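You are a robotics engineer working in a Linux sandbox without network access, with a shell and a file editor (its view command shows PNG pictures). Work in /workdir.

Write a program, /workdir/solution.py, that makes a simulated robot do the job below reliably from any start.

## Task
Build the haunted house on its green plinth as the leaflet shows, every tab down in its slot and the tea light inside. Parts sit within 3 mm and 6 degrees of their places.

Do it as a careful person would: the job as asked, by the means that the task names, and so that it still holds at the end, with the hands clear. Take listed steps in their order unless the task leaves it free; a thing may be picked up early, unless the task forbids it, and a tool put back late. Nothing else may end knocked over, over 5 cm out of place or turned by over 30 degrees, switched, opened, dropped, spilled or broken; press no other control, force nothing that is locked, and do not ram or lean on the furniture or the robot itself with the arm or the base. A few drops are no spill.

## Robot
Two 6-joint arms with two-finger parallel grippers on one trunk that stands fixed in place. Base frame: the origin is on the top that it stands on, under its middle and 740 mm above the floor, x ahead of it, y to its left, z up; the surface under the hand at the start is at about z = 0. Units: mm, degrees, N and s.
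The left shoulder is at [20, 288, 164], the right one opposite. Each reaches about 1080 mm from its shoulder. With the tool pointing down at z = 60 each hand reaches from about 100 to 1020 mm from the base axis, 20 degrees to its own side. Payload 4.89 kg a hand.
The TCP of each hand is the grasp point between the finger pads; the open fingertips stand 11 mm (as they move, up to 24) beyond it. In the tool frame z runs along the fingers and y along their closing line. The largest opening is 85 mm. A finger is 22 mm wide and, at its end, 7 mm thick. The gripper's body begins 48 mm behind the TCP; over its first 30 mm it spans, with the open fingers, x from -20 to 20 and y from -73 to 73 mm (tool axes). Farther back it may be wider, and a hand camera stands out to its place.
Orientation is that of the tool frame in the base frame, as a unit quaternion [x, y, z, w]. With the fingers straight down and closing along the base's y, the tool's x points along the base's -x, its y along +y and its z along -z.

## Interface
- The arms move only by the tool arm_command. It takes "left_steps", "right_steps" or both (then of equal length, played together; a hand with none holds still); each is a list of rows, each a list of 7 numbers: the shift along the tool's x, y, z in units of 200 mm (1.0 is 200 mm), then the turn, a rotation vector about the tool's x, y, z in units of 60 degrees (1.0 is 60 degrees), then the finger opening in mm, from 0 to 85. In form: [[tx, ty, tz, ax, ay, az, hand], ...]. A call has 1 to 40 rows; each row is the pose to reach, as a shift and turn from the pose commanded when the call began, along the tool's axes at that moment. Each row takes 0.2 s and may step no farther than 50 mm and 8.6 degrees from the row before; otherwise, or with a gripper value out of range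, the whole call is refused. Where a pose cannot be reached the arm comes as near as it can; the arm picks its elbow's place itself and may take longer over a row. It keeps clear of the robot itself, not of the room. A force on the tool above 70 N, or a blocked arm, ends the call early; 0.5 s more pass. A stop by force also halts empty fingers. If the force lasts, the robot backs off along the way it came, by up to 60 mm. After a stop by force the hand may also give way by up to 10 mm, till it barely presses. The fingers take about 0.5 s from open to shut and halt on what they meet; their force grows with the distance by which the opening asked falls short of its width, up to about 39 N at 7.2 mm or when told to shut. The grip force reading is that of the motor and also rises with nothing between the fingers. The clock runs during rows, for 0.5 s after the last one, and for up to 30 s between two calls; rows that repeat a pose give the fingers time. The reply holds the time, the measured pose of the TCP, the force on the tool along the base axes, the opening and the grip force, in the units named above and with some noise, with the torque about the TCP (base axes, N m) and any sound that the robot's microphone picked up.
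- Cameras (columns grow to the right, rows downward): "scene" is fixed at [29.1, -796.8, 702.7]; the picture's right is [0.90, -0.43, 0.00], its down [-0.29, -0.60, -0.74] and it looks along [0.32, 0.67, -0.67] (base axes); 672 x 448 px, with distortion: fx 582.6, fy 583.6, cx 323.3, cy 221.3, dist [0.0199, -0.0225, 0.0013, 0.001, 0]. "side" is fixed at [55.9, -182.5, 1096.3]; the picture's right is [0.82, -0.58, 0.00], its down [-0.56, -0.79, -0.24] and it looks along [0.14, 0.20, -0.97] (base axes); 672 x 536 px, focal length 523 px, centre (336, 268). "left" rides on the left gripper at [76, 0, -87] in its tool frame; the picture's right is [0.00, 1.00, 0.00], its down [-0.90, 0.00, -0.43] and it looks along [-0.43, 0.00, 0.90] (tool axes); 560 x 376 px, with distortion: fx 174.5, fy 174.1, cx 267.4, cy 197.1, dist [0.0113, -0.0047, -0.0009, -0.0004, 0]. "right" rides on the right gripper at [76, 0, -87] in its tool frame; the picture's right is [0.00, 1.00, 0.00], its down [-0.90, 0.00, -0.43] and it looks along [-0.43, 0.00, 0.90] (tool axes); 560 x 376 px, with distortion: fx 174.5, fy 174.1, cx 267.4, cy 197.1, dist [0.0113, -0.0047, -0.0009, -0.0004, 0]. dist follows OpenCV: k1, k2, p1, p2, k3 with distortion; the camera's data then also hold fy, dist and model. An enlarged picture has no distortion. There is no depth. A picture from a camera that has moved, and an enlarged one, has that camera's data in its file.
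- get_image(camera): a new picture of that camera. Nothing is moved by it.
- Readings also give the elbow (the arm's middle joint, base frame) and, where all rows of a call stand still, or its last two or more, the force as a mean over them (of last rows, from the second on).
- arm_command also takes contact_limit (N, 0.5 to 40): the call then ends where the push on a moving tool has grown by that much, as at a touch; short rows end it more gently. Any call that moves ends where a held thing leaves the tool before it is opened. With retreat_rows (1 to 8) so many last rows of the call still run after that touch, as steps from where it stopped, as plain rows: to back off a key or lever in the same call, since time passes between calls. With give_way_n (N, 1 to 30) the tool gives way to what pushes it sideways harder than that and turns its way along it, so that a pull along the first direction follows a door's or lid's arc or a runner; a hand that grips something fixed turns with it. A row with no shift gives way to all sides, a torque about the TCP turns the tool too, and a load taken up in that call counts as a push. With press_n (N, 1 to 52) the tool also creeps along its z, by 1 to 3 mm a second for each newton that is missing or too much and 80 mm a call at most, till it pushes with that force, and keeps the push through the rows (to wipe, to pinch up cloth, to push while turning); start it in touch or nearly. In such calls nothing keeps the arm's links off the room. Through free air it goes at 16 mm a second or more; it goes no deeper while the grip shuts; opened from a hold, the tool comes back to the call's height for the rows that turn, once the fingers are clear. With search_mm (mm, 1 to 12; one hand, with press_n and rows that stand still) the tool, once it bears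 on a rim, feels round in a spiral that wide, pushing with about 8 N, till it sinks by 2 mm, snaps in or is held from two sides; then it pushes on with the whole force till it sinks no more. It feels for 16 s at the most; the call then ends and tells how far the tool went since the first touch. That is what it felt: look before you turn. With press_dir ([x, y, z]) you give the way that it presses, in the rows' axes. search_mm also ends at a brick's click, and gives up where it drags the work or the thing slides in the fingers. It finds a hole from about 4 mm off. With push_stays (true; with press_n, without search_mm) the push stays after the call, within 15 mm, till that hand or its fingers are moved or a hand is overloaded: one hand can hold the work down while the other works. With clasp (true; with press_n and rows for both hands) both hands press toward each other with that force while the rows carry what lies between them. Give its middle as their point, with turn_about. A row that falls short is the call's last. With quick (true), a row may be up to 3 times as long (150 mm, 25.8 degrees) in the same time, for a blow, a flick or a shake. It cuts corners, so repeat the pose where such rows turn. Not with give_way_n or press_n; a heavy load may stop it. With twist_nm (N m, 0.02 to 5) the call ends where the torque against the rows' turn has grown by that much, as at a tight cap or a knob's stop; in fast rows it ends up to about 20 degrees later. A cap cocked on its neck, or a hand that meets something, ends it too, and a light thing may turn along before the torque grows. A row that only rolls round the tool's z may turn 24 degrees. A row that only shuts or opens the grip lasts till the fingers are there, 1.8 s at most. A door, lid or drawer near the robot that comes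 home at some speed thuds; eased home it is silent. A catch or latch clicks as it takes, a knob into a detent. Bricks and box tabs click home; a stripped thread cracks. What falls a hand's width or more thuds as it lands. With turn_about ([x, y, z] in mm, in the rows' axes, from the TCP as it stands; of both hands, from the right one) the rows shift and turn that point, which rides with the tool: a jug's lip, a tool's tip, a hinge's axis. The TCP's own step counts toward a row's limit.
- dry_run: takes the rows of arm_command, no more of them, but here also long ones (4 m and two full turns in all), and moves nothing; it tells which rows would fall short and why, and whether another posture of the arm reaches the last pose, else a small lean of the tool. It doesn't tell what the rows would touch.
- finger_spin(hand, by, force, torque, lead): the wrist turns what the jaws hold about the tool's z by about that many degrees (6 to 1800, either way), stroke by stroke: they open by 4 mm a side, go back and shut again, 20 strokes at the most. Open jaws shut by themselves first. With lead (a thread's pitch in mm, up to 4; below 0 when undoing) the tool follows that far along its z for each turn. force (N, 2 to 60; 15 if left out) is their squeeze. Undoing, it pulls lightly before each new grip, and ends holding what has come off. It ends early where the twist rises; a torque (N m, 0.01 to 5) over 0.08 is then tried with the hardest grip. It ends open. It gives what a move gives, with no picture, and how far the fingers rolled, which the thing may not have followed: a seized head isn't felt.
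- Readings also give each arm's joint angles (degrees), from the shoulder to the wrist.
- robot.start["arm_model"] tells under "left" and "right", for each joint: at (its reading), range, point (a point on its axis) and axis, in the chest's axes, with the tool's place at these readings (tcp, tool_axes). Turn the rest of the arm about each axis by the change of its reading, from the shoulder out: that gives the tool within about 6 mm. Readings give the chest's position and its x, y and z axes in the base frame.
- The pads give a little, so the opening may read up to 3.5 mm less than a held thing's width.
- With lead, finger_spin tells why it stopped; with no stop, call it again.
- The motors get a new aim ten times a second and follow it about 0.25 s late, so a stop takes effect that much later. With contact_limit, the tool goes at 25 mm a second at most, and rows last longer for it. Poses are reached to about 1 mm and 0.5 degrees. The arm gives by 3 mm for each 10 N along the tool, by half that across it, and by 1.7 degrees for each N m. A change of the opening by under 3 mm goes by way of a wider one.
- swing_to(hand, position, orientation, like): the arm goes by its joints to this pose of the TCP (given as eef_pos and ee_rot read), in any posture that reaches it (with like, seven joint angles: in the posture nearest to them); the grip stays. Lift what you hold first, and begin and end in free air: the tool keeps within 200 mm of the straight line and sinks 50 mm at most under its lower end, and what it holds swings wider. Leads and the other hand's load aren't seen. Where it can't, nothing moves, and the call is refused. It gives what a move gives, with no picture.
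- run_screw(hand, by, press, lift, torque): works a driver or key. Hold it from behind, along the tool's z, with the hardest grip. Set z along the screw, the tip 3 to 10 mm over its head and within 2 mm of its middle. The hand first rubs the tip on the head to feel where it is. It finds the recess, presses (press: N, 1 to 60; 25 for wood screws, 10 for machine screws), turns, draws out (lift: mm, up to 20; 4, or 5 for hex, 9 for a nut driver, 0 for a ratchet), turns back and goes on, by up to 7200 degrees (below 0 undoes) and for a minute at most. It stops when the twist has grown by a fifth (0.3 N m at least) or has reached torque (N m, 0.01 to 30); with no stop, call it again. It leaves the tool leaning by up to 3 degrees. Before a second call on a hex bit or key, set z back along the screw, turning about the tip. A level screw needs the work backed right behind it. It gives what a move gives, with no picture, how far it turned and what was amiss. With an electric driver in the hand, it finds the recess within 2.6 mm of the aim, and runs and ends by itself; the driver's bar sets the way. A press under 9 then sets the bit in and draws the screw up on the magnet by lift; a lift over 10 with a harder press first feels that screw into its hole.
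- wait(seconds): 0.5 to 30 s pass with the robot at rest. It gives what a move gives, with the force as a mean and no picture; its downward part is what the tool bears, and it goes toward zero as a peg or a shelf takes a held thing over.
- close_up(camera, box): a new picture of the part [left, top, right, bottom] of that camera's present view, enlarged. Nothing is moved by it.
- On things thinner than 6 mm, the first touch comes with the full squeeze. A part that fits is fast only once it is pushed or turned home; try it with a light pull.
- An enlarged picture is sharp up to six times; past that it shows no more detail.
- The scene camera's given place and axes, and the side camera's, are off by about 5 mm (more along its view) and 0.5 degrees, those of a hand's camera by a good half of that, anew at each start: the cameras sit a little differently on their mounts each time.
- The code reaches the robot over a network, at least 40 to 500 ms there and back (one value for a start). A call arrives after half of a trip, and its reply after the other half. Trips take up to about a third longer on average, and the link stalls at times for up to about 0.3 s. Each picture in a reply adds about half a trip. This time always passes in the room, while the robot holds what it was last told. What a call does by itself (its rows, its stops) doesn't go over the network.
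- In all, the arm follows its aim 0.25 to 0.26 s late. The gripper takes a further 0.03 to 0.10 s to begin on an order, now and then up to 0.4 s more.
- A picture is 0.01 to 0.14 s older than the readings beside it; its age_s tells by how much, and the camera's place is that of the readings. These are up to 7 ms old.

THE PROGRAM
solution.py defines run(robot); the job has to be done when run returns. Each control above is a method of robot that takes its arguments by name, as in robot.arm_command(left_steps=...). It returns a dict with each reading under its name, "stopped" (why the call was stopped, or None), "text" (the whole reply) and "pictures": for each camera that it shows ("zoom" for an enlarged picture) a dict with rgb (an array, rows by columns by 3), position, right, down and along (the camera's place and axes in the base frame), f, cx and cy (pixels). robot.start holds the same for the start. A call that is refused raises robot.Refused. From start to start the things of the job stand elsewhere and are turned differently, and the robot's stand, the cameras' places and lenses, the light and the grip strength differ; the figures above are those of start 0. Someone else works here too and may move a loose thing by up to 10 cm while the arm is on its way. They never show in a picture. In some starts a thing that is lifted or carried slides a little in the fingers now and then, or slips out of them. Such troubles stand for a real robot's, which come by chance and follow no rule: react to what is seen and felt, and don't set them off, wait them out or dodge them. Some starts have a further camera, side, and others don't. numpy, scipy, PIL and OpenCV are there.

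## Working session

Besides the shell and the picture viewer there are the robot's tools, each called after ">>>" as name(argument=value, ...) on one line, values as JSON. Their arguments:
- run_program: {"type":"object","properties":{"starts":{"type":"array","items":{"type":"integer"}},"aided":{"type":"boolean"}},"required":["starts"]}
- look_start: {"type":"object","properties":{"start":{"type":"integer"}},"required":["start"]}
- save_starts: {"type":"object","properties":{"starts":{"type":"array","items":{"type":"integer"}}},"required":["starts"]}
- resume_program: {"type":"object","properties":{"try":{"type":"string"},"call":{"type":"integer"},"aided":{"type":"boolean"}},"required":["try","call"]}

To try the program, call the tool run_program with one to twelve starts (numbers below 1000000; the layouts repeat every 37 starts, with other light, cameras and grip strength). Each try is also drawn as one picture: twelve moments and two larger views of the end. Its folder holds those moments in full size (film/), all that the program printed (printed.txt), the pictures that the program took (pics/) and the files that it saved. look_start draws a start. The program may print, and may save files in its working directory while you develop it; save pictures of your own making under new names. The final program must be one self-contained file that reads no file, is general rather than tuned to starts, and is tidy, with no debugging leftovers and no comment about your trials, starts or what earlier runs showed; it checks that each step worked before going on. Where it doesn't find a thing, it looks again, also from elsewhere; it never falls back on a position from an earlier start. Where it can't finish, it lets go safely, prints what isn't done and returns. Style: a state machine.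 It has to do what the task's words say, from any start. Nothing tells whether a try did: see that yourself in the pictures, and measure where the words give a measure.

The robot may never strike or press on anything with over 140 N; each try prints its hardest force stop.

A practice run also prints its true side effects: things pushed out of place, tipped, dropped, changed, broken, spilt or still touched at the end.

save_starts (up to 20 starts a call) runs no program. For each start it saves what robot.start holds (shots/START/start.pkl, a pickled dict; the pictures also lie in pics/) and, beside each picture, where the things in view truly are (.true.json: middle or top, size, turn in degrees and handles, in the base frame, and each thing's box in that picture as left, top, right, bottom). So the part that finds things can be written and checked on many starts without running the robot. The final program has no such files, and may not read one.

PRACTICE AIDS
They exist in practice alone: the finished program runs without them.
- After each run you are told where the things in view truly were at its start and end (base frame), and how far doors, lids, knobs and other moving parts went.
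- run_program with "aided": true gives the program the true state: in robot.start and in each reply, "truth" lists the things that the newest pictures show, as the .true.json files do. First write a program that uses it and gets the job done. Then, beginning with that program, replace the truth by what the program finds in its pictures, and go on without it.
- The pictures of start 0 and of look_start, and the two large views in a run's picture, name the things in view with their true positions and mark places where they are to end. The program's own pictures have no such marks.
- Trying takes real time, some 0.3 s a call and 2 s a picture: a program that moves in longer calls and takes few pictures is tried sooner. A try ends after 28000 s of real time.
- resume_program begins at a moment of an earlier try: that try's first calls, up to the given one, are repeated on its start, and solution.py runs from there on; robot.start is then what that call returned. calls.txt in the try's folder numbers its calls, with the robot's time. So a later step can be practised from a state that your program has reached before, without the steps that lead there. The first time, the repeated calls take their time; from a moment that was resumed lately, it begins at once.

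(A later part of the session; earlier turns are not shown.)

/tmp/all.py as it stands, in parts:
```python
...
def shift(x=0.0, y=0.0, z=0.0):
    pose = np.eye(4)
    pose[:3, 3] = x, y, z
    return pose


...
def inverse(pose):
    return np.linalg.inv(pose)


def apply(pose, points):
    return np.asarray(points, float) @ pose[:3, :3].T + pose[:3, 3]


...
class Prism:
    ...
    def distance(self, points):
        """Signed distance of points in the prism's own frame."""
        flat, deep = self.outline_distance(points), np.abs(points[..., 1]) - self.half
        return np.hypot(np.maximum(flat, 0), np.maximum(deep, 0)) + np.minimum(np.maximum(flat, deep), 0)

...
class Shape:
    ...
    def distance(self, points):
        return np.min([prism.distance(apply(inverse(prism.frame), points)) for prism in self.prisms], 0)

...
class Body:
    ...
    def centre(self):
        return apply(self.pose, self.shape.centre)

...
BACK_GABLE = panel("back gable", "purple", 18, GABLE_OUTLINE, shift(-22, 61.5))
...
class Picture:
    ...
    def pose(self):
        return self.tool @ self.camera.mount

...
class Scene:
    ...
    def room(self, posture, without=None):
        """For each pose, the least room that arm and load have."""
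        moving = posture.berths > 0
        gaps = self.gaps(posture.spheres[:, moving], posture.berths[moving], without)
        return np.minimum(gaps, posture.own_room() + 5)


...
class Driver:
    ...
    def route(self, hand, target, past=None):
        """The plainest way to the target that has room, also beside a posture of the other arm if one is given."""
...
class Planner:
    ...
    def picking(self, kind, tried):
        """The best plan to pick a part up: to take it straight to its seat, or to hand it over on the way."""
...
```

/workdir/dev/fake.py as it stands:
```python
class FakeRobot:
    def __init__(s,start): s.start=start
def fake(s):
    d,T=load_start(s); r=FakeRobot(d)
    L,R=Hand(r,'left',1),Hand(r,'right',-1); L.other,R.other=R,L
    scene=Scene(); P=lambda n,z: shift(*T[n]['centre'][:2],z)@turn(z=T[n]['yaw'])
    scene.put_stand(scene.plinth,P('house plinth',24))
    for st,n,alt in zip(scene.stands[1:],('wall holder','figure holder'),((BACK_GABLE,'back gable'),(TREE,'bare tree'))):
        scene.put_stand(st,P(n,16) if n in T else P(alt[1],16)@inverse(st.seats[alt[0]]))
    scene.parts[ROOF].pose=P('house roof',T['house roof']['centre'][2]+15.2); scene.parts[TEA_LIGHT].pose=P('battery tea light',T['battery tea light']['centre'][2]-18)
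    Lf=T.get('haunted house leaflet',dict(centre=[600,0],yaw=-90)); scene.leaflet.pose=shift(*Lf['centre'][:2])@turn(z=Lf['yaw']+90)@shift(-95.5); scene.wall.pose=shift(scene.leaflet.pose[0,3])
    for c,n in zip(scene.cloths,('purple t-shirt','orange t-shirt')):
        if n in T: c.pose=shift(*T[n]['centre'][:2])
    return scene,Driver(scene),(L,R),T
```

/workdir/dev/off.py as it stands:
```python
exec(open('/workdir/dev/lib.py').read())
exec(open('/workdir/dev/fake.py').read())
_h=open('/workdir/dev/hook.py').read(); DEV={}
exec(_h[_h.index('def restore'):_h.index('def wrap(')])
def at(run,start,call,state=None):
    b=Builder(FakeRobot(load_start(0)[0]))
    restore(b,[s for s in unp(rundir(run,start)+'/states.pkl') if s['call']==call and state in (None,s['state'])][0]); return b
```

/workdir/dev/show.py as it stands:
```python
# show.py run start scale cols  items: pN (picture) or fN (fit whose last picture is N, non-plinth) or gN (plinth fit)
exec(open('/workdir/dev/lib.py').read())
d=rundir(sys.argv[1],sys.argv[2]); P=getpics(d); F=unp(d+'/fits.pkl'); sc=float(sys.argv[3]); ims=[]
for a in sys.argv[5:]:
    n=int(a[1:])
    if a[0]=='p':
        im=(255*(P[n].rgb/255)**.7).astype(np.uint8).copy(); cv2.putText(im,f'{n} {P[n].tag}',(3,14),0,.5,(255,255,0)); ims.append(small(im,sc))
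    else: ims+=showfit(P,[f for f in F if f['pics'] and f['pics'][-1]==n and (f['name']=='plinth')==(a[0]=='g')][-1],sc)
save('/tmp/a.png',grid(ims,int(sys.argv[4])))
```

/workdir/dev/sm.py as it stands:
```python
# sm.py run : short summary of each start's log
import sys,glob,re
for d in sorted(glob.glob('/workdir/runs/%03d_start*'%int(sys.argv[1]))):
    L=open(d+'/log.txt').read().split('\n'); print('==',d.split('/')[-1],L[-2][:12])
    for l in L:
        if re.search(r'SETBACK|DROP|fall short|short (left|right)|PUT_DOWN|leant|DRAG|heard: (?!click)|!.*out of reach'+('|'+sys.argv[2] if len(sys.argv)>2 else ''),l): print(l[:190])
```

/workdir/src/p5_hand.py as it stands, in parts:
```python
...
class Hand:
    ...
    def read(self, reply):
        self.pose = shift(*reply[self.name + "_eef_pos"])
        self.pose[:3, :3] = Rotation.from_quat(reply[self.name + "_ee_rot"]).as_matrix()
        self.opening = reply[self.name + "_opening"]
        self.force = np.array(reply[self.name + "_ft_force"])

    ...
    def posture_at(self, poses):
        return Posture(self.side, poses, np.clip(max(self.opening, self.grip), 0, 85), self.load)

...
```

>>> run_program(starts=[56,65,72,38,46,52])

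```text
start 56: the program ran to its end; ended at 1812 s after 739 calls; force stops 0; side effects: none; picture: runs/025_start56/film.png
truly, at the start (base frame, mm): house plinth middle [207.0, 16.0, 15.0], turned 84.0 degrees; back gable middle [260.0, 400.0, 67.0], turned -90.0 degrees; side wall middle [186.0, 400.0, 44.0], turned -90.0 degrees; door gable middle [260.0, 280.0, 67.0], turned -90.0 degrees; bare tree middle [260.0, -315.0, 54.0], turned -90.0 degrees; ghost figure middle [260.0, -398.0, 41.0], turned -90.0 degrees; gravestone middle [186.0, -400.0, 32.0], turned -90.0 degrees; picket fence middle [186.0, -318.0, 27.0], turned -90.0 degrees; side wall middle [186.0, 280.0, 44.0], turned -90.0 degrees; battery tea light middle [265.0, 492.0, 18.0], turned 40.0 degrees; house roof middle [126.0, -186.0, 51.0], turned 74.0 degrees; haunted house leaflet middle [540.0, 45.0, 133.0], turned -81.0 degrees; purple t-shirt middle [432.0, -405.0, 36.0], its own corners (two of the hem, then the upper outer ends) [[433.0, -325.0, 2.0], [443.0, -397.0, 2.0], [340.0, -452.0, 1.0], [515.0, -350.0, 1.0]], the middle of its top edge [419.0, -487.0, 5.0], 19% lying open; orange t-shirt middle [428.0, 425.0, 36.0], its own corners (two of the hem, then the upper outer ends) [[427.0, 346.0, 2.0], [417.0, 418.0, 2.0], [520.0, 472.0, 1.0], [345.0, 370.0, 1.0]], the middle of its top edge [441.0, 507.0, 5.0], 20% lying open
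truly, at the end (base frame, mm): house plinth middle [207.0, 16.0, 15.0], turned 84.0 degrees; back gable middle [144.0, 0.0, 75.0], turned -96.0 degrees; side wall middle [185.0, 38.0, 52.0], turned -6.0 degrees; door gable middle [218.0, -8.0, 75.0], turned -96.0 degrees; bare tree middle [170.0, 93.0, 62.0], turned 84.0 degrees; ghost figure middle [226.0, 82.0, 49.0], turned -96.0 degrees; gravestone middle [270.0, 44.0, 40.0], turned -95.0 degrees; picket fence middle [260.0, -48.0, 35.0], turned 84.0 degrees; side wall middle [176.0, -46.0, 52.0], turned -5.0 degrees; house roof middle [181.0, -4.0, 123.0], turned 84.0 degrees; purple t-shirt middle [432.0, -405.0, 36.0], its own corners (two of the hem, then the upper outer ends) [[433.0, -325.0, 2.0], [443.0, -397.0, 2.0], [340.0, -452.0, 1.0], [515.0, -350.0, 1.0]], the middle of its top edge [419.0, -487.0, 5.0], 19% lying open; orange t-shirt middle [428.0, 425.0, 36.0], its own corners (two of the hem, then the upper outer ends) [[427.0, 346.0, 2.0], [417.0, 418.0, 2.0], [520.0, 472.0, 1.0], [345.0, 370.0, 1.0]], the middle of its top edge [441.0, 507.0, 5.0], 20% lying open; wall holder middle [238.0, 279.0, 8.0], turned -95.0 degrees; figure holder middle [223.0, -280.0, 8.0], turned -90.0 degrees; haunted house leaflet middle [541.0, 45.0, 133.0], turned -81.0 degrees
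truly, parts that move: flat kit box inner wall turns from 90 (shut) to 0 (open) degrees: -0 at the start, -0 to -0 on the way, -0 at the end; flat kit box wall top turns from 90 (shut) to 0 (open) degrees: -0 at the start, -0 to -0 on the way, -0 at the end; flat kit box right front ear turns from 90 (shut) to 0 (open) degrees: -0 at the start, -0 to -0 on the way, -0 at the end; flat kit box front wall turns from 90 (shut) to 0 (open) degrees: -0 at the start, -0 to -0 on the way, -0 at the end
The haunted house is built.
setbacks: ['pick tea light: the fingers did not get hold of it', 'hand_over back gable: the fingers did not get hold of it', 'hand_over back gable: the fingers did not get hold of it', 'hand_over back gable: the fingers did not get hold of it', 'hand_over back gable: the fingers did not get hold of it', 'hand_over back gable: the fingers did not get hold of it', 'hand_over back gable: the fingers did not get hold of it']

start 65: the program ran to its end; ended at 1036 s after 399 calls; force stops 0; side effects: none; picture: runs/025_start65/film.png
truly, at the start (base frame, mm): house plinth middle [217.0, -7.0, 15.0], turned -1.0 degrees; back gable middle [301.0, 394.0, 67.0], turned -91.0 degrees; side wall middle [227.0, 395.0, 44.0], turned -91.0 degrees; door gable middle [299.0, 274.0, 67.0], turned -91.0 degrees; bare tree middle [309.0, -308.0, 54.0], turned -96.0 degrees; ghost figure middle [300.0, -390.0, 41.0], turned -96.0 degrees; gravestone middle [226.0, -385.0, 32.0], turned -96.0 degrees; picket fence middle [235.0, -303.0, 27.0], turned -96.0 degrees; side wall middle [225.0, 275.0, 44.0], turned -91.0 degrees; battery tea light middle [281.0, 496.0, 18.0], turned 135.0 degrees; house roof middle [164.0, -281.0,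 48.0], turned 77.0 degrees; purple t-shirt middle [482.0, -405.0, 36.0], its own corners (two of the hem, then the upper outer ends) [[482.0, -325.0, 2.0], [493.0, -398.0, 2.0], [390.0, -452.0, 1.0], [565.0, -350.0, 1.0]], the middle of its top edge [469.0, -487.0, 5.0], 19% lying open; figure holder middle [276.0, -269.0, 8.0], turned -96.0 degrees; orange t-shirt middle [478.0, 425.0, 36.0], its own corners (two of the hem, then the upper outer ends) [[478.0, 345.0, 2.0], [467.0, 418.0, 2.0], [570.0, 472.0, 1.0], [395.0, 370.0, 1.0]], the middle of its top edge [491.0, 507.0, 5.0], 20% lying open; haunted house leaflet middle [604.0, 57.0, 133.0], turned -84.0 degrees
truly, at the end (base frame, mm): house plinth middle [217.0, -7.0, 15.0], turned -1.0 degrees; back gable middle [196.0, 54.0, 75.0], turned 179.0 degrees; side wall middle [238.0, 17.0, 52.0], turned -91.0 degrees; door gable middle [195.0, -21.0, 75.0], turned -1.0 degrees; bare tree middle [291.0, 37.0, 62.0], turned 180.0 degrees; ghost figure middle [285.0, -20.0, 49.0], turned 179.0 degrees; gravestone middle [251.0, -68.0, 40.0], turned 179.0 degrees; picket fence middle [159.0, -66.0, 35.0], turned 179.0 degrees; side wall middle [153.0, 18.0, 52.0], turned -91.0 degrees; battery tea light middle [195.0, 18.0, 42.0], turned 29.0 degrees; house roof middle [196.0, 17.0, 123.0], turned 179.0 degrees; purple t-shirt middle [482.0, -405.0, 36.0], its own corners (two of the hem, then the upper outer ends) [[482.0, -325.0, 2.0], [493.0, -398.0, 2.0], [390.0, -452.0, 1.0], [565.0, -350.0, 1.0]], the middle of its top edge [469.0, -487.0, 5.0], 19% lying open; orange t-shirt middle [478.0, 425.0, 36.0], its own corners (two of the hem, then the upper outer ends) [[478.0, 345.0, 2.0], [467.0, 418.0, 2.0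], [570.0, 472.0, 1.0], [395.0, 370.0, 1.0]], the middle of its top edge [491.0, 507.0, 5.0], 20% lying open; figure holder middle [275.0, -269.0, 8.0], turned -96.0 degrees; wall holder middle [261.0, 295.0, 8.0], turned -91.0 degrees; haunted house leaflet middle [604.0, 57.0, 133.0], turned -84.0 degrees
The haunted house is built.
setbacks: []

start 72: the program ran to its end; ended at 959 s after 402 calls; force stops 0; side effects: none; picture: runs/025_start72/film.png
truly, at the start (base frame, mm): house plinth middle [378.0, 53.0, 15.0], turned 82.0 degrees; back gable middle [310.0, 450.0, 67.0], turned -90.0 degrees; side wall middle [236.0, 450.0, 44.0], turned -90.0 degrees; door gable middle [310.0, 330.0, 67.0], turned -90.0 degrees; bare tree middle [310.0, -265.0, 54.0], turned -90.0 degrees; ghost figure middle [310.0, -348.0, 41.0], turned -90.0 degrees; gravestone middle [236.0, -350.0, 32.0], turned -90.0 degrees; picket fence middle [236.0, -268.0, 27.0], turned -90.0 degrees; side wall middle [236.0, 330.0, 44.0], turned -90.0 degrees; battery tea light middle [148.0, 252.0, 18.0], turned -116.0 degrees; house roof middle [145.0, -134.0, 48.0], turned -37.0 degrees; purple t-shirt middle [482.0, -355.0, 36.0], its own corners (two of the hem, then the upper outer ends) [[482.0, -275.0, 2.0], [493.0, -348.0, 2.0], [390.0, -402.0, 1.0], [565.0, -300.0, 1.0]], the middle of its top edge [469.0, -437.0, 5.0], 19% lying open; orange t-shirt middle [478.0, 475.0, 36.0], its own corners (two of the hem, then the upper outer ends) [[478.0, 395.0, 2.0], [467.0, 468.0, 2.0], [570.0, 522.0, 1.0], [395.0, 420.0, 1.0]], the middle of its top edge [491.0, 557.0, 5.0], 20% lying open; haunted house leaflet middle [597.0, 93.0, 133.0], turned -94.0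 degrees; figure holder middle [273.0, -230.0, 8.0], turned -90.0 degrees; wall holder middle [273.0, 350.0, 8.0], turned -90.0 degrees
truly, at the end (base frame, mm): house plinth middle [378.0, 53.0, 15.0], turned 82.0 degrees; back gable middle [314.0, 40.0, 75.0], turned 81.0 degrees; side wall middle [357.0, 76.0, 52.0], turned -9.0 degrees; door gable middle [388.0, 29.0, 75.0], turned 81.0 degrees; bare tree middle [344.0, 131.0, 62.0], turned -98.0 degrees; ghost figure middle [399.0, 118.0, 49.0], turned -98.0 degrees; gravestone middle [442.0, 78.0, 40.0], turned -99.0 degrees; picket fence middle [429.0, -14.0, 35.0], turned 82.0 degrees; side wall middle [345.0, -7.0, 52.0], turned 171.0 degrees; house roof middle [352.0, 34.0, 123.0], turned -99.0 degrees; purple t-shirt middle [482.0, -355.0, 36.0], its own corners (two of the hem, then the upper outer ends) [[482.0, -275.0, 2.0], [493.0, -348.0, 2.0], [390.0, -402.0, 1.0], [565.0, -300.0, 1.0]], the middle of its top edge [469.0, -437.0, 5.0], 19% lying open; wall holder middle [273.0, 351.0, 8.0], turned -90.0 degrees; figure holder middle [273.0, -229.0, 8.0], turned -90.0 degrees; orange t-shirt middle [478.0, 475.0, 36.0], its own corners (two of the hem, then the upper outer ends) [[478.0, 395.0, 2.0], [467.0, 468.0, 2.0], [570.0, 522.0, 1.0], [395.0, 420.0, 1.0]], the middle of its top edge [491.0, 557.0, 5.0], 20% lying open; haunted house leaflet middle [597.0, 93.0, 133.0], turned -94.0 degrees
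The haunted house is built.
setbacks: []

start 38: the program ran to its end; ended at 1025 s after 404 calls; force stops 0; side effects: none; picture: runs/025_start38/film.png
truly, at the start (base frame, mm): house plinth middle [325.0, 10.0, 15.0], turned -1.0 degrees; back gable middle [296.0, 394.0, 67.0], turned -85.0 degrees; side wall middle [223.0, 387.0, 44.0], turned -85.0 degrees; door gable middle [308.0, 274.0, 67.0], turned -85.0 degrees; bare tree middle [308.0, -316.0, 54.0], turned -91.0 degrees; ghost figure middle [307.0, -399.0, 41.0], turned -91.0 degrees; gravestone middle [233.0, -400.0, 32.0], turned -91.0 degrees; picket fence middle [234.0, -318.0, 27.0], turned -91.0 degrees; side wall middle [234.0, 267.0, 44.0], turned -85.0 degrees; battery tea light middle [156.0, 117.0, 18.0], turned 177.0 degrees; house roof middle [307.0, -196.0, 48.0], turned 166.0 degrees; haunted house leaflet middle [601.0, -35.0, 133.0], turned -96.0 degrees; purple t-shirt middle [482.0, -405.0, 36.0], its own corners (two of the hem, then the upper outer ends) [[483.0, -325.0, 2.0], [493.0, -397.0, 2.0], [390.0, -452.0, 1.0], [565.0, -350.0, 1.0]], the middle of its top edge [469.0, -487.0, 5.0], 19% lying open; orange t-shirt middle [478.0, 425.0, 36.0], its own corners (two of the hem, then the upper outer ends) [[477.0, 346.0, 2.0], [467.0, 418.0, 2.0], [570.0, 472.0, 1.0], [395.0, 370.0, 1.0]], the middle of its top edge [491.0, 507.0, 5.0], 20% lying open; figure holder middle [272.0, -280.0, 8.0], turned -91.0 degrees
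truly, at the end (base frame, mm): house plinth middle [325.0, 12.0, 15.0], turned -3.0 degrees; back gable middle [306.0, 74.0, 75.0], turned 177.0 degrees; side wall middle [347.0, 35.0, 52.0], turned -93.0 degrees; door gable middle [302.0, -1.0, 75.0], turned -3.0 degrees; bare tree middle [400.0, 53.0, 62.0], turned -3.0 degrees; ghost figure middle [392.0, -4.0, 49.0], turned 177.0 degrees; gravestone middle [356.0, -50.0, 40.0], turned 176.0 degrees; picket fence middle [264.0, -45.0, 35.0], turned -3.0 degrees; side wall middle [262.0, 39.0, 52.0], turned -93.0 degrees; battery tea light middle [304.0, 36.0, 42.0], turned -174.0 degrees; house roof middle [304.0, 36.0, 123.0], turned 177.0 degrees; purple t-shirt middle [482.0, -405.0, 36.0], its own corners (two of the hem, then the upper outer ends) [[483.0, -325.0, 2.0], [493.0, -397.0, 2.0], [390.0, -452.0, 1.0], [565.0, -350.0, 1.0]], the middle of its top edge [469.0, -487.0, 5.0], 19% lying open; orange t-shirt middle [478.0, 425.0, 36.0], its own corners (two of the hem, then the upper outer ends) [[477.0, 346.0, 2.0], [467.0, 418.0, 2.0], [570.0, 472.0, 1.0], [395.0, 370.0, 1.0]], the middle of its top edge [491.0, 507.0, 5.0], 20% lying open; figure holder middle [272.0, -281.0, 8.0], turned -91.0 degrees; wall holder middle [269.0, 290.0, 8.0], turned -84.0 degrees; haunted house leaflet middle [601.0, -35.0, 133.0], turned -96.0 degrees
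The haunted house is built.
setbacks: []

start 46: the program ran to its end; ended at 1053 s after 383 calls; force stops 0; side effects: none; picture: runs/025_start46/film.png
truly, at the start (base frame, mm): house plinth middle [184.0, 47.0, 15.0], turned 11.0 degrees; back gable middle [294.0, 450.0, 67.0], turned -88.0 degrees; side wall middle [221.0, 448.0, 44.0], turned -88.0 degrees; door gable middle [299.0, 330.0, 67.0], turned -88.0 degrees; bare tree middle [310.0, -265.0, 54.0], turned -90.0 degrees; ghost figure middle [310.0, -348.0, 41.0], turned -90.0 degrees; gravestone middle [236.0, -350.0, 32.0], turned -90.0 degrees; picket fence middle [236.0, -268.0, 27.0], turned -90.0 degrees; side wall middle [225.0, 328.0, 44.0], turned -88.0 degrees; battery tea light middle [408.0, 336.0, 18.0], turned 13.0 degrees; house roof middle [394.0, -120.0, 40.0], turned 82.0 degrees; purple t-shirt middle [482.0, -355.0, 36.0], its own corners (two of the hem, then the upper outer ends) [[482.0, -275.0, 2.0], [493.0, -348.0, 2.0], [390.0, -402.0, 1.0], [565.0, -300.0, 1.0]], the middle of its top edge [469.0, -437.0, 5.0], 19% lying open; haunted house leaflet middle [588.0, 82.0, 133.0], turned -88.0 degrees; figure holder middle [273.0, -230.0, 8.0], turned -90.0 degrees; orange t-shirt middle [478.0, 475.0, 36.0], its own corners (two of the hem, then the upper outer ends) [[478.0, 395.0, 2.0], [467.0, 468.0, 2.0], [570.0, 522.0, 1.0], [395.0, 420.0, 1.0]], the middle of its top edge [491.0, 557.0, 5.0], 20% lying open
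truly, at the end (base frame, mm): house plinth middle [184.0, 47.0, 15.0], turned 11.0 degrees; back gable middle [150.0, 102.0, 75.0], turned -169.0 degrees; side wall middle [199.0, 74.0, 52.0], turned -79.0 degrees; door gable middle [165.0, 29.0, 75.0], turned -169.0 degrees; bare tree middle [246.0, 105.0, 62.0], turned -169.0 degrees; ghost figure middle [253.0, 48.0, 49.0], turned -169.0 degrees; gravestone middle [230.0, -5.0, 40.0], turned -169.0 degrees; picket fence middle [139.0, -23.0, 35.0], turned 11.0 degrees; side wall middle [116.0, 57.0, 52.0], turned -79.0 degrees; battery tea light middle [157.0, 65.0, 42.0], turned -57.0 degrees; house roof middle [157.0, 66.0, 123.0], turned -169.0 degrees; purple t-shirt middle [482.0, -355.0, 36.0], its own corners (two of the hem, then the upper outer ends) [[482.0, -275.0, 2.0], [493.0, -348.0, 2.0], [390.0, -402.0, 1.0], [565.0, -300.0, 1.0]], the middle of its top edge [469.0, -437.0, 5.0], 19% lying open; figure holder middle [273.0, -230.0, 8.0], turned -90.0 degrees; wall holder middle [261.0, 349.0, 8.0], turned -88.0 degrees; orange t-shirt middle [478.0, 475.0, 36.0], its own corners (two of the hem, then the upper outer ends) [[478.0, 395.0, 2.0], [467.0, 468.0, 2.0], [570.0, 522.0, 1.0], [395.0, 420.0, 1.0]], the middle of its top edge [491.0, 557.0, 5.0], 20% lying open; haunted house leaflet middle [588.0, 82.0, 133.0], turned -88.0 degrees
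The haunted house is built.
setbacks: []

start 52: the program ran to its end; ended at 1020 s after 391 calls; force stops 0; side effects: none; picture: runs/025_start52/film.png
truly, at the start (base frame, mm): house plinth middle [239.0, -21.0, 15.0], turned 6.0 degrees; back gable middle [292.0, 401.0, 67.0], turned -89.0 degrees; side wall middle [218.0, 399.0, 44.0], turned -89.0 degrees; door gable middle [295.0, 281.0, 67.0], turned -89.0 degrees; bare tree middle [310.0, -315.0, 54.0], turned -90.0 degrees; ghost figure middle [310.0, -398.0, 41.0], turned -90.0 degrees; gravestone middle [236.0, -400.0, 32.0], turned -90.0 degrees; picket fence middle [236.0, -318.0, 27.0], turned -90.0 degrees; side wall middle [221.0, 279.0, 44.0], turned -89.0 degrees; battery tea light middle [331.0, 491.0, 18.0], turned -175.0 degrees; house roof middle [202.0, -190.0, 48.0], turned 3.0 degrees; purple t-shirt middle [482.0, -405.0, 36.0], its own corners (two of the hem, then the upper outer ends) [[482.0, -325.0, 2.0], [493.0, -398.0, 2.0], [390.0, -452.0, 1.0], [565.0, -350.0, 1.0]], the middle of its top edge [469.0, -487.0, 5.0], 19% lying open; haunted house leaflet middle [599.0, -8.0, 133.0], turned -94.0 degrees; figure holder middle [273.0, -280.0, 8.0], turned -90.0 degrees; orange t-shirt middle [478.0, 425.0, 36.0], its own corners (two of the hem, then the upper outer ends) [[478.0, 345.0, 2.0], [467.0, 418.0, 2.0], [570.0, 472.0, 1.0], [395.0, 370.0, 1.0]], the middle of its top edge [491.0, 507.0, 5.0], 20% lying open
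truly, at the end (base frame, mm): house plinth middle [239.0, -21.0, 15.0], turned 6.0 degrees; back gable middle [210.0, 38.0, 75.0], turned -174.0 degrees; side wall middle [257.0, 6.0, 52.0], turned -83.0 degrees; door gable middle [219.0, -37.0, 75.0], turned 6.0 degrees; bare tree middle [306.0, 32.0, 62.0], turned 7.0 degrees; ghost figure middle [308.0, -25.0, 49.0], turned -173.0 degrees; gravestone middle [281.0, -76.0, 40.0], turned -174.0 degrees; picket fence middle [188.0, -87.0, 35.0], turned 7.0 degrees; side wall middle [172.0, -4.0, 52.0], turned -84.0 degrees; battery tea light middle [214.0, 1.0, 42.0], turned 103.0 degrees; house roof middle [214.0, 0.0, 123.0], turned 7.0 degrees; purple t-shirt middle [482.0, -405.0, 36.0], its own corners (two of the hem, then the upper outer ends) [[482.0, -325.0, 2.0], [493.0, -398.0, 2.0], [390.0, -452.0, 1.0], [565.0, -350.0, 1.0]], the middle of its top edge [469.0, -487.0, 5.0], 19% lying open; orange t-shirt middle [478.0, 425.0, 36.0], its own corners (two of the hem, then the upper outer ends) [[478.0, 345.0, 2.0], [467.0, 418.0, 2.0], [570.0, 472.0, 1.0], [395.0, 370.0, 1.0]], the middle of its top edge [491.0, 507.0, 5.0], 20% lying open; figure holder middle [272.0, -280.0, 8.0], turned -90.0 degrees; wall holder middle [258.0, 300.0, 8.0], turned -89.0 degrees; haunted house leaflet middle [599.0, -8.0, 133.0], turned -94.0 degrees
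The haunted house is built.
setbacks: []
```

```bash
cd /workdir; sort -n /tmp/mem.txt | tail -1; python3 dev/sm.py 25; grep -v ' fit \| find ' runs/025_start56/log.txt | awk '$1>=130 && $1<=1200' | cut -c1-200 | grep -v "press_n\|{} off" | head -90
```

```text
2525
== 025_start38  1025 c404  
== 025_start46  1027 c379 S
== 025_start52  1020 c391  
== 025_start56  1788 c735 S
  179 c51       short right [-10.47   5.76 -27.13  -0.6   -0.49   0.48] [254.1 484.  108.3] [-6.7 11.3 46.5]
  184 c53       ! arm_command {} stopped in row 13 (right hand): the held thing left the tool; the commanded pose is now the measured one heard: thud
  184 c53       short right [ 74.8  493.2  105.6   -9.04 -14.23 -60.89] [305.2 193.2 234.4] [0.6 1.4 0.6]
  216 c66   SETBACK the fingers did not get hold of it
  451 c156       short right [  0.12  -0.26 -36.27   0.1    0.11  -0.22] [292.3  75.  200.2] [-0.4  0.3 -0.4]
  454 c158   SETBACK the fingers did not get hold of it
  524 c185       short right [-0.32  0.83 -4.68 -0.15 -0.04 -0.01] [305.5  99.8 186.5] [-0.1 -1.5  0.8]
  527 c187   SETBACK the fingers did not get hold of it
  587 c212       short right [  0.39  -0.11 -37.96   0.12   0.01  -0.2 ] [290.2  72.1 194.3] [0.7 0.2 0.2]
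  590 c214   SETBACK the fingers did not get hold of it
  623 c229 PUT_DOWN BACK GABLE
  640 c233       ! arm_command {} None heard: thud
  776 c287       short right [-0.65 -0.8  -4.86 -0.1  -0.16 -0.05] [416.8 -27.1 148.9] [-0.3 -0.2  1.3]
  778 c289       short right [ 0.13 -0.03 76.54  0.    0.    0.  ] [418.7 -30.7 154.1] [ 0.4 -0.9 -0.2]
  778 c289   SETBACK the fingers did not get hold of it
  780 c290       short left [-31.25  -0.65  37.58   0.03  -0.58  -0.18] [370.   51.5  92.6] [ 0.6  0.3 -0.9]
  782 c291       short left [ 1.45 -0.5  41.68  0.18  0.47 -0.15] [365.5  60.3 108.1] [ 0.  -0.6  0.1]
  869 c323   SETBACK the fingers did not get hold of it
  936 c351       short right [-0.05  0.72 -3.42 -0.2  -0.01  0.06] [400.   26.4 192.4] [-0.1  0.   0.3]
  940 c353   SETBACK the fingers did not get hold of it
  984 c371 PUT_DOWN BACK GABLE
== 025_start65  1008 c395 S
  535 c210       short left [-1.66  2.11  6.83  0.12 -0.21  0.11] [164.8  -5.6 270.3] [ 0.5  1.  -0.4]
  594 c227       short left [ 6.21 -4.18 -1.13  0.17  0.2   0.1 ] [ 179.2 -299.9  134.9] [-0.6  0.6  0.7]
== 025_start72   939 c400 S
  180 c52       ! dry_run {} None left hand would fall short: row 1 (row 1: the arm would meet the robot's body; short by 7.0 mm and 0.0 degrees; another posture of the arm reaches the last 
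  163 c49 PICK TEA LIGHT
  163 c49   picking right direct cost 6.4 w7 o25 d10 tcp [ 5.4  0.  44.8] along [-0.26  0.   -0.97] at [262. 487.  45.] lean 15 6.9s
  179 c51       short right [-10.47   5.76 -27.13  -0.6   -0.49   0.48] [254.1 484.  108.3] [-6.7 11.3 46.5]
  184 c53       ! arm_command {} stopped in row 13 (right hand): the held thing left the tool; the commanded pose is now the measured one heard: thud
  184 c53       short right [ 74.8  493.2  105.6   -9.04 -14.23 -60.89] [305.2 193.2 234.4] [0.6 1.4 0.6]
  184 c53 PICK TEA LIGHT
  184 c53   picking right direct cost 6.6 w7 o25 d10 tcp [ 5.4  0.  44.8] along [-0.26  0.   -0.97] at [267. 487.  45.] lean 15 5.1s
  209 c64      shut right 35.1 F [0.  0.8 0. ] [-0.8  0.1  0.3]
  216 c66   SETBACK the fingers did not get hold of it
  216 c66 RECOVER TEA LIGHT
  273 c92 LOCATE TEA LIGHT
  314 c97 PICK TEA LIGHT
  314 c97   picking left direct cost 4.4 w7 o25 d10 tcp [-5.4  0.  44.8] along [ 0.26  0.   -0.97] at [273. 494.  46.] lean 14 2.5s
  329 c105      shut left 8.3 F [ 0.  -1.2 -0.4] [ 0.  -0.8  0.4]
  332 c106 CARRY TEA LIGHT
  349 c112 LOWER TEA LIGHT
  355 c116 SEAT TEA LIGHT
  362 c119 RELEASE TEA LIGHT
  366 c121 CHECK TEA LIGHT
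  366 c123 NEXT_STEP TEA LIGHT
  366 c123 LOCATE BACK GABLE
  376 c127 PICK BACK GABLE
  376 c127   handover right direct cost 0.3 w5 o23 d45 tcp [-0.   0.  94.4] along [ 0.  0. -1.] at [310. 105. 187.] lean 67 0.4s
  376 c127   picking left indirect cost 9.8 w36 o54 d7 tcp [ -0.  -20.6 -16.5] along [0.   0.71 0.71] at [334. 156.  23.] lean 45 1.9s
  398 c138      shut left 35.9 F [-1.6 -2.1  3.7] [ 0.4 -0.3  0.6]
  400 c139 HAND_OVER BACK GABLE
  412 c144   handover right direct cost 0.3 w5 o23 d45 tcp [-0.   0.  94.4] along [ 0.  0. -1.] at [310. 105. 187.] lean 67 0.2s
  451 c156       ! arm_command {'contact_limit': 5} stopped in row 4 (right hand): the force on the tool changed by as much as was asked; the commanded pose now lies on the row's line, as far along as
  451 c156       short right [  0.12  -0.26 -36.27   0.1    0.11  -0.22] [292.3  75.  200.2] [-0.4  0.3 -0.4]
  454 c158   SETBACK the fingers did not get hold of it
  454 c158 RECOVER BACK GABLE
  488 c173 CARRY BACK GABLE
  488 c173 HAND_OVER BACK GABLE
  502 c176   handover right direct cost 0.3 w5 o23 d45 tcp [-0.   0.  94.4] along [ 0.  0. -1.] at [309. 104. 184.] lean 71 0.4s
  524 c185       ! arm_command {'contact_limit': 5} stopped in row 8 (right hand): the force on the tool changed by as much as was asked; the commanded pose now lies on the row's line, as far along as
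  524 c185       short right [-0.32  0.83 -4.68 -0.15 -0.04 -0.01] [305.5  99.8 186.5] [-0.1 -1.5  0.8]
  527 c187   SETBACK the fingers did not get hold of it
  527 c187 RECOVER BACK GABLE
  564 c202 CARRY BACK GABLE
  564 c202 HAND_OVER BACK GABLE
  575 c205   handover right direct cost 0.3 w5 o23 d45 tcp [-0.   0.  94.4] along [ 0.  0. -1.] at [309. 104. 183.] lean 72 0.3s
  587 c212       ! arm_command {'contact_limit': 5} stopped in row 4 (right hand): the force on the tool changed by as much as was asked; the commanded pose now lies on the row's line, as far along as
  587 c212       short right [  0.39  -0.11 -37.96   0.12   0.01  -0.2 ] [290.2  72.1 194.3] [0.7 0.2 0.2]
  590 c214   SETBACK the fingers did not get hold of it
  590 c214 RECOVER BACK GABLE
  623 c229 PUT_DOWN BACK GABLE
  640 c233       ! arm_command {} None heard: thud
  642 c234 RECOVER BACK GABLE
  693 c258 LOCATE BACK GABLE
  730 c263 PICK BACK GABLE
  730 c263   handover right direct cost 0.3 w5 o23 d45 tcp [-0.   0.  94.4] along [ 0.  0. -1.] at [400.  33. 133.] lean 57 0.5s
  730 c263   picking left indirect cost 10.8 w36 o54 d6 tcp [ -0.  -21.2 -14.6] along [ 0.    0.97 -0.26] at [404.  73.  24.] lean 15 0.8s
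  750 c275      shut left 36.0 F [ 1.  -0.5  1.2] [-0.4  1.2  0.6]
  752 c276 HAND_OVER BACK GABLE
  757 c279   handover right direct cost 0.3 w5 o23 d45 tcp [-0.   0.  94.4] along [ 0.  0. -1.] at [413. -23. 144.] lean 37 0.3s
  776 c287       ! arm_command {'contact_limit': 5} stopped in row 8 (right hand): the force on the tool changed by as much as was asked; the commanded pose now lies on the row's line, as far along as
  776 c287       short right [-0.65 -0.8  -4.86 -0.1  -0.16 -0.05] [416.8 -27.1 148.9] [-0.3 -0.2  1.3]
  778 c289       ! arm_command {} stopped in row 2 (right hand): the held thing left the tool; the commanded pose is now the measured one 
  778 c289       short right [ 0.13 -0.03 76.54  0.    0.    0.  ] [418.7 -30.7 154.1] [ 0.4 -0.9 -0.2]
  778 c289   SETBACK the fingers did not get hold of it
  778 c289 RECOVER BACK GABLE
  780 c290       ! arm_command {'contact_limit': 15} stopped in row 3 (left hand): the force on the tool changed by as much as was asked; the commanded pose now lies on the row's line, as far along as
  780 c290       short left [-31.25  -0.65  37.58   0.03  -0.58  -0.18] [370.   51.5  92.6] [ 0.6  0.3 -0.9]
  782 c291       ! arm_command {'contact_limit': 15} stopped in row 3 (right hand): the held thing left the tool; the commanded pose is now the measured one 
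  782 c291       short left [ 1.45 -0.5  41.68  0.18  0.47 -0.15] [365.5  60.3 108.1] [ 0.  -0.6  0.1]
  823 c306 CARRY BACK GABLE
  823 c306 HAND_OVER BACK GABLE
  835 c309   handover right direct cost 0.3 w5 o23 d45 tcp [-0.   0.  94.4] along [ 0.  0. -1.] at [400.  32. 190.] lean 61 0.3s
  860 c321      shut right 35.1 F [-0.5 -7.1  3.9] [ 0.4  7.6 -4.3]
  869 c323   SETBACK the fingers did not get hold of it
  869 c323 RECOVER BACK GABLE
  911 c341 CARRY BACK GABLE
  911 c341 HAND_OVER BACK GABLE
  921 c344   handover right direct cost 0.3 w5 o23 d45 tcp [-0.   0.  94.4] along [ 0.  0. -1.] at [400.  31. 190.] lean 62 0.4s
  936 c351       ! arm_command {'contact_limit': 5} stopped in row 8 (right hand): the force on the tool changed by as much as was asked; the commanded pose now lies on the row's line, as far along as
  936 c351       short right [-0.05  0.72 -3.42 -0.2  -0.01  0.06] [400.   26.4 192.4] [-0.1  0.   0.3]
  940 c353   SETBACK the fingers did not get hold of it
  940 c353 RECOVER BACK GABLE
  984 c371 PUT_DOWN BACK GABLE
 1001 c375 RECOVER BACK GABLE
 1053 c400 LOCATE BACK GABLE
 1089 c404 PICK BACK GABLE
 1089 c404   handover left direct cost 0.3 w5 o23 d45 tcp [-0.   0.  94.4] along [ 0.  0. -1.] at [350. 245. 187.] lean 67 0.3s
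 1089 c404   picking right indirect cost 10.6 w36 o54 d7 tcp [  0.   20.6 -16.5] along [-0.   -0.71  0.71] at [369.  80.  24.] lean 44 0.4s
 1106 c413      shut right 35.9 F [0.1 0.7 0.2] [ 0.1 -0.2  0. ]
 1109 c414 HAND_OVER BACK GABLE
 1111 c417   handover left direct cost 0.3 w5 o23 d45 tcp [-0.   0.  94.4] along [ 0.  0. -1.] at [350. 245. 187.] lean 67 0.3s
 1146 c430      shut left 4.6 F [-0.2  0.4  0.2] [-0.1 -0.3  0.4]
 1150 c432 CARRY BACK GABLE
 1164 c437 LOWER BACK GABLE
```

View /workdir/runs/025_start56/film.png

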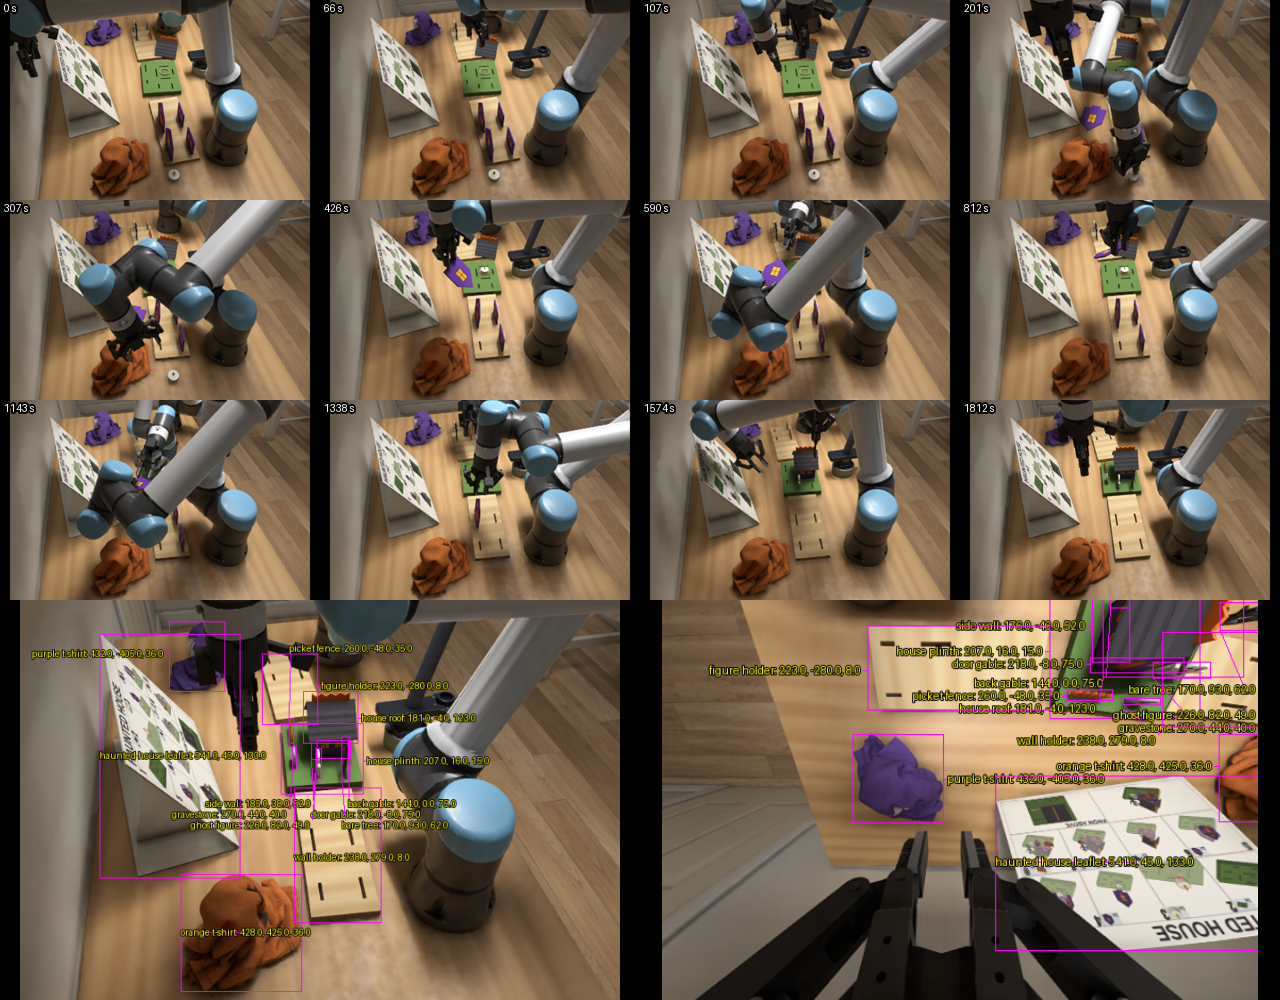

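```bash
cd /workdir; export OMP_NUM_THREADS=1; grep ' fit ' runs/025_start56/log.txt | awk '$1>=150 && $1<=460' | cut -c1-170 | grep -v plinth; cat > /tmp/x2.py <<'EOF'
exec(open('/workdir/dev/off.py').read())
b=at(25,56,49,'pick'); sc=b.scene
for k,p in sc.parts.items(): print(k.name,p.centre.round(1))
plan=b.planner.picking(b.kind,[]); h=plan.hand; tool=plan.pose@plan.grasp.pose; h.grip=plan.grasp.opening
print(h.name,tool.round(2))
way=b.driver.route(h,tool@shift(z=-plan.grasp.depth-25))
h.opening=25
P=h.posture_at(way); print(np.c_[way[:,:3,3],sc.room(P)].round(0)[-8:])
for k in (-3,-2,-1):
    d=sc.parts[BACK_GABLE].distance(P.spheres[k])-P.berths; i=np.argsort(d)[:3]; print(d[i].round(1),apply(inverse(way[k]),P.spheres[k][i]).round(),P.radii[i])
T=way[-1].copy(); T[:3,3]=(254.1,484,108.3)
pts=apply(inverse(T),sc.parts[BACK_GABLE].points); print(pts[np.argsort(pts[:,2])[:4]].round())
EOF
python3 /tmp/x2.py
```

```text
  163 c49     fit tea light [16, 17] sup 0.76/0.58 n248 at [264.9 492.3   0.4] yaw -98.5 tilt 0.5 d [-1.9 -0.  -1.3  0.1  2.2 -1.4]
  195 c57     fit tea light [18] sup 0.86/0.67 n124 at [264.9 492.2   0.7] yaw -68.7 tilt 0.5 d [ 0.1 -0.1  0.3 -0.2  0.1 -0.1]
  314 c97     fit tea light [28, 29] sup 0.73/0.52 n248 at [268.1 494.7   0.9] yaw -100.5 tilt 1.0 d [ 0.   0.3  0.4 -0.3  0.7  0.4]
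  323 c101     fit tea light [30] sup 0.90/0.64 n124 at [268.4 494.3   0.4] yaw 179.5 tilt 0.7 d [-0.3  0.3 -0.5  0.4  0.1 -0. ]
  349 c112     fit tea light [31, 32] sup 0.85/0.63 n151 at [179.5  -4.8 105.3] yaw 123.1 tilt 163.0 d [-0.1 -0.7 -0.3  3.7  1.4  0.8]
  355 c116     fit tea light [33, 34] sup 0.86/0.64 n152 at [181.9  -5.1  75.5] yaw 124.7 tilt 166.0 d [-0.2  0.4  0.1  0.9  0.3  0.2]
  366 c123     fit tea light [35, 36] sup 0.86/0.59 n175 at [181.1  -4.5  24.6] yaw 124.6 tilt 1.1 d [-0.1 -0.2  0.4  0.   1.1  0.5]
  376 c127     fit back gable [37, 38] sup 0.99/0.88 n223 at [340.9 170.7   2.4] yaw 155.5 tilt 89.8 d [-0.4 -1.   0.2 -0.3  0.2 -1.2]
  389 c131     fit back gable [39] sup 0.99/0.93 n113 at [340.4 171.    2.5] yaw -24.8 tilt 90.0 d [-0.6 -0.1  0.1 -0.2  0.4 -0.1]
  412 c144     fit back gable [40, 41] sup 0.98/0.81 n198 at [337.4 164.7  73.6] yaw 65.5 tilt 135.4 d [ 0.5 -0.4  0.4  0.3 -0.2 -0.2]
  446 c153     fit back gable [42, 43] sup 1.00/0.87 n213 at [359.4 192.3 158. ] yaw -121.3 tilt 112.5 d [-0.1 -0.2  0.  -0.3 -0.2 -0. ]
  446 c154     fit back gable [44] sup 0.99/0.86 n116 at [353.1 181.6 149.9] yaw 150.4 tilt 67.6 d [ 0.6  0.1  0.   0.  -0.5 -0.1]
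tea light [264.9 492.2  15.9]
back gable [259.6 400.4  67.3]
left side wall [185.8 280.3  43.8]
right side wall [185.6 400.3  43.8]
door gable [259.8 280.4  67.3]
roof [ 125.2 -186.1   50.8]
ghost [ 259.9 -398.4   40.4]
tree [ 260.  -315.4   52.9]
fence [ 186.  -318.3   26.4]
gravestone [ 185.9 -400.3   31.4]
right [[ -0.46  -0.88   0.13 262.21]
 [ -0.85   0.48   0.24 487.17]
 [ -0.27   0.    -0.96  45.07]
 [  0.     0.     0.     1.  ]]
[[222. 308. 176.  31.]
 [229. 342. 166.  40.]
 [236. 376. 157.  18.]
 [243. 410. 147.  -5.]
 [251. 445. 138.   9.]
 [258. 479. 128.  22.]
 [258. 479. 104.  19.]
 [258. 479.  79.   7.]]
[28.5 30.5 35.2] [[  8. -16.  20.]
 [  5. -19.  13.]
 [  0. -16.  20.]] [3.6 6.8 3.6]
[18.8 19.6 21.6] [[  5. -19.  13.]
 [  5. -19.   2.]
 [  8. -16.  20.]] [6.8 6.8 3.6]
[ 6.5 12.7 14.7] [[ 10. -21. -23.]
 [  4. -19.  -9.]
 [  7. -37. -29.]] [ 9.   6.8 10. ]
[[ 62. -45. -41.]
 [ 65. -43. -41.]
 [ 62. -42. -40.]
 [ 62. -48. -40.]]
```

```bash
cd /workdir; export OMP_NUM_THREADS=1; grep -n 'shut right' runs/025_start56/log.txt | cut -c1-120; grep ' fit back gable' runs/025_start56/log.txt | awk '$1>=800 && $1<=1150' | cut -c1-60; python3 dev/show.py 25 56 0.6 3 p18 p43 p44 p52 p53 p54
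```

```text
34:  209 c64      shut right 35.1 F [0.  0.8 0. ] [-0.8  0.1  0.3]
143:  860 c321      shut right 35.1 F [-0.5 -7.1  3.9] [ 0.4  7.6 -4.3]
171: 1106 c413      shut right 35.9 F [0.1 0.7 0.2] [ 0.1 -0.2  0. ]
294: 1436 c575      shut right 4.8 F [-0.3  0.2  0.6] [ 0.1  0.3 -0.4]
318: 1493 c607      shut right 5.2 F [0.  0.1 0. ] [ 0.7 -0.4  1. ]
342: 1560 c639      shut right 4.9 F [ 0.1 -0.7  0.9] [-0.3 -0.3 -0.6]
  835 c309     fit back gable [96, 97] sup 0.99/0.86 n223 at
  844 c313     fit back gable [98, 99] sup 1.00/0.83 n230 at
  844 c314     fit back gable [100] sup 0.99/0.90 n117 at [3
  921 c344     fit back gable [107, 108] sup 0.98/0.82 n222 
  930 c348     fit back gable [109, 110] sup 1.00/0.86 n230 
  930 c349     fit back gable [111] sup 0.99/0.92 n117 at [4
 1089 c404     fit back gable [127, 128] sup 1.00/0.93 n223 
 1100 c409     fit back gable [129] sup 0.99/0.87 n113 at [3
 1111 c417     fit back gable [130, 131] sup 0.97/0.67 n161 
 1137 c424     fit back gable [132, 133] sup 0.99/0.77 n184 
 1137 c425     fit back gable [134] sup 0.99/0.85 n114 at [3
```

View /tmp/a.png

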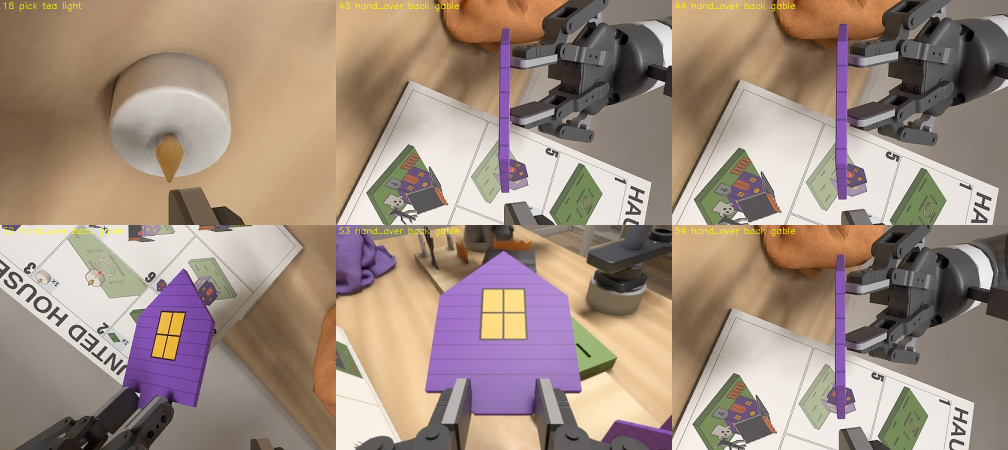

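```bash
cd /workdir; grep 'fit plinth' runs/025_start38/log.txt | awk '{for(i=1;i<=NF;i++) if($i=="yaw"){y=$(i+1); if (p!="" && (y-p>0.5||p-y>0.5)) print; p=y}}' | cut -c1-150; grep -n 'search_mm\| ! ' runs/025_start38/log.txt | cut -c1-260 | head -20
```

```text
  390 c148     fit plinth [41] sup 0.80/0.63 n160 at [324.7  11.7  24.7] yaw -3.0 tilt 0.0 d [-0.8  1.7 -0.2  0.   0.  -1.4]
2:    4 c1       ! arm_command {} None head pan, tilt: [4.2, 64.8]
3:    5 c2       ! arm_command {} None head pan, tilt: [4.2, 64.8]
4:   10 c4       ! arm_command {} None head pan, tilt: [4.2, 64.8]
5:   14 c5       ! arm_command {} None head pan, tilt: [4.2, 64.8]
6:   18 c7       ! arm_command {} None head pan, tilt: [4.2, 64.8]
7:   22 c9       ! arm_command {} None head pan, tilt: [4.2, 64.8]
8:   24 c10       ! arm_command {} None head pan, tilt: [4.2, 64.8]
9:   28 c12       ! arm_command {} None head pan, tilt: [4.2, 64.8]
10:   32 c13       ! arm_command {} None head pan, tilt: [4.2, 64.8]
11:   37 c15       ! arm_command {} None head pan, tilt: [4.2, 64.8]
17:   69 c17       ! arm_command {} None head pan, tilt: [4.2, 64.8]
18:   73 c19       ! arm_command {} None head pan, tilt: [4.2, 64.8]
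19:   78 c21       ! arm_command {} None head pan, tilt: [4.2, 64.8]
20:   81 c22       ! arm_command {} None head pan, tilt: [4.2, 64.8]
21:   86 c24       ! arm_command {} None head pan, tilt: [4.2, 64.8]
22:   90 c25       ! arm_command {} None head pan, tilt: [4.2, 64.8]
23:   95 c26       ! arm_command {} None head pan, tilt: [4.2, 64.8]
24:   98 c28       ! arm_command {} None head pan, tilt: [4.2, 64.8]
25:  106 c29       ! arm_command {} None head pan, tilt: [4.2, 64.8]
26:  109 c31       ! arm_command {} None head pan, tilt: [4.2, 64.8]
```

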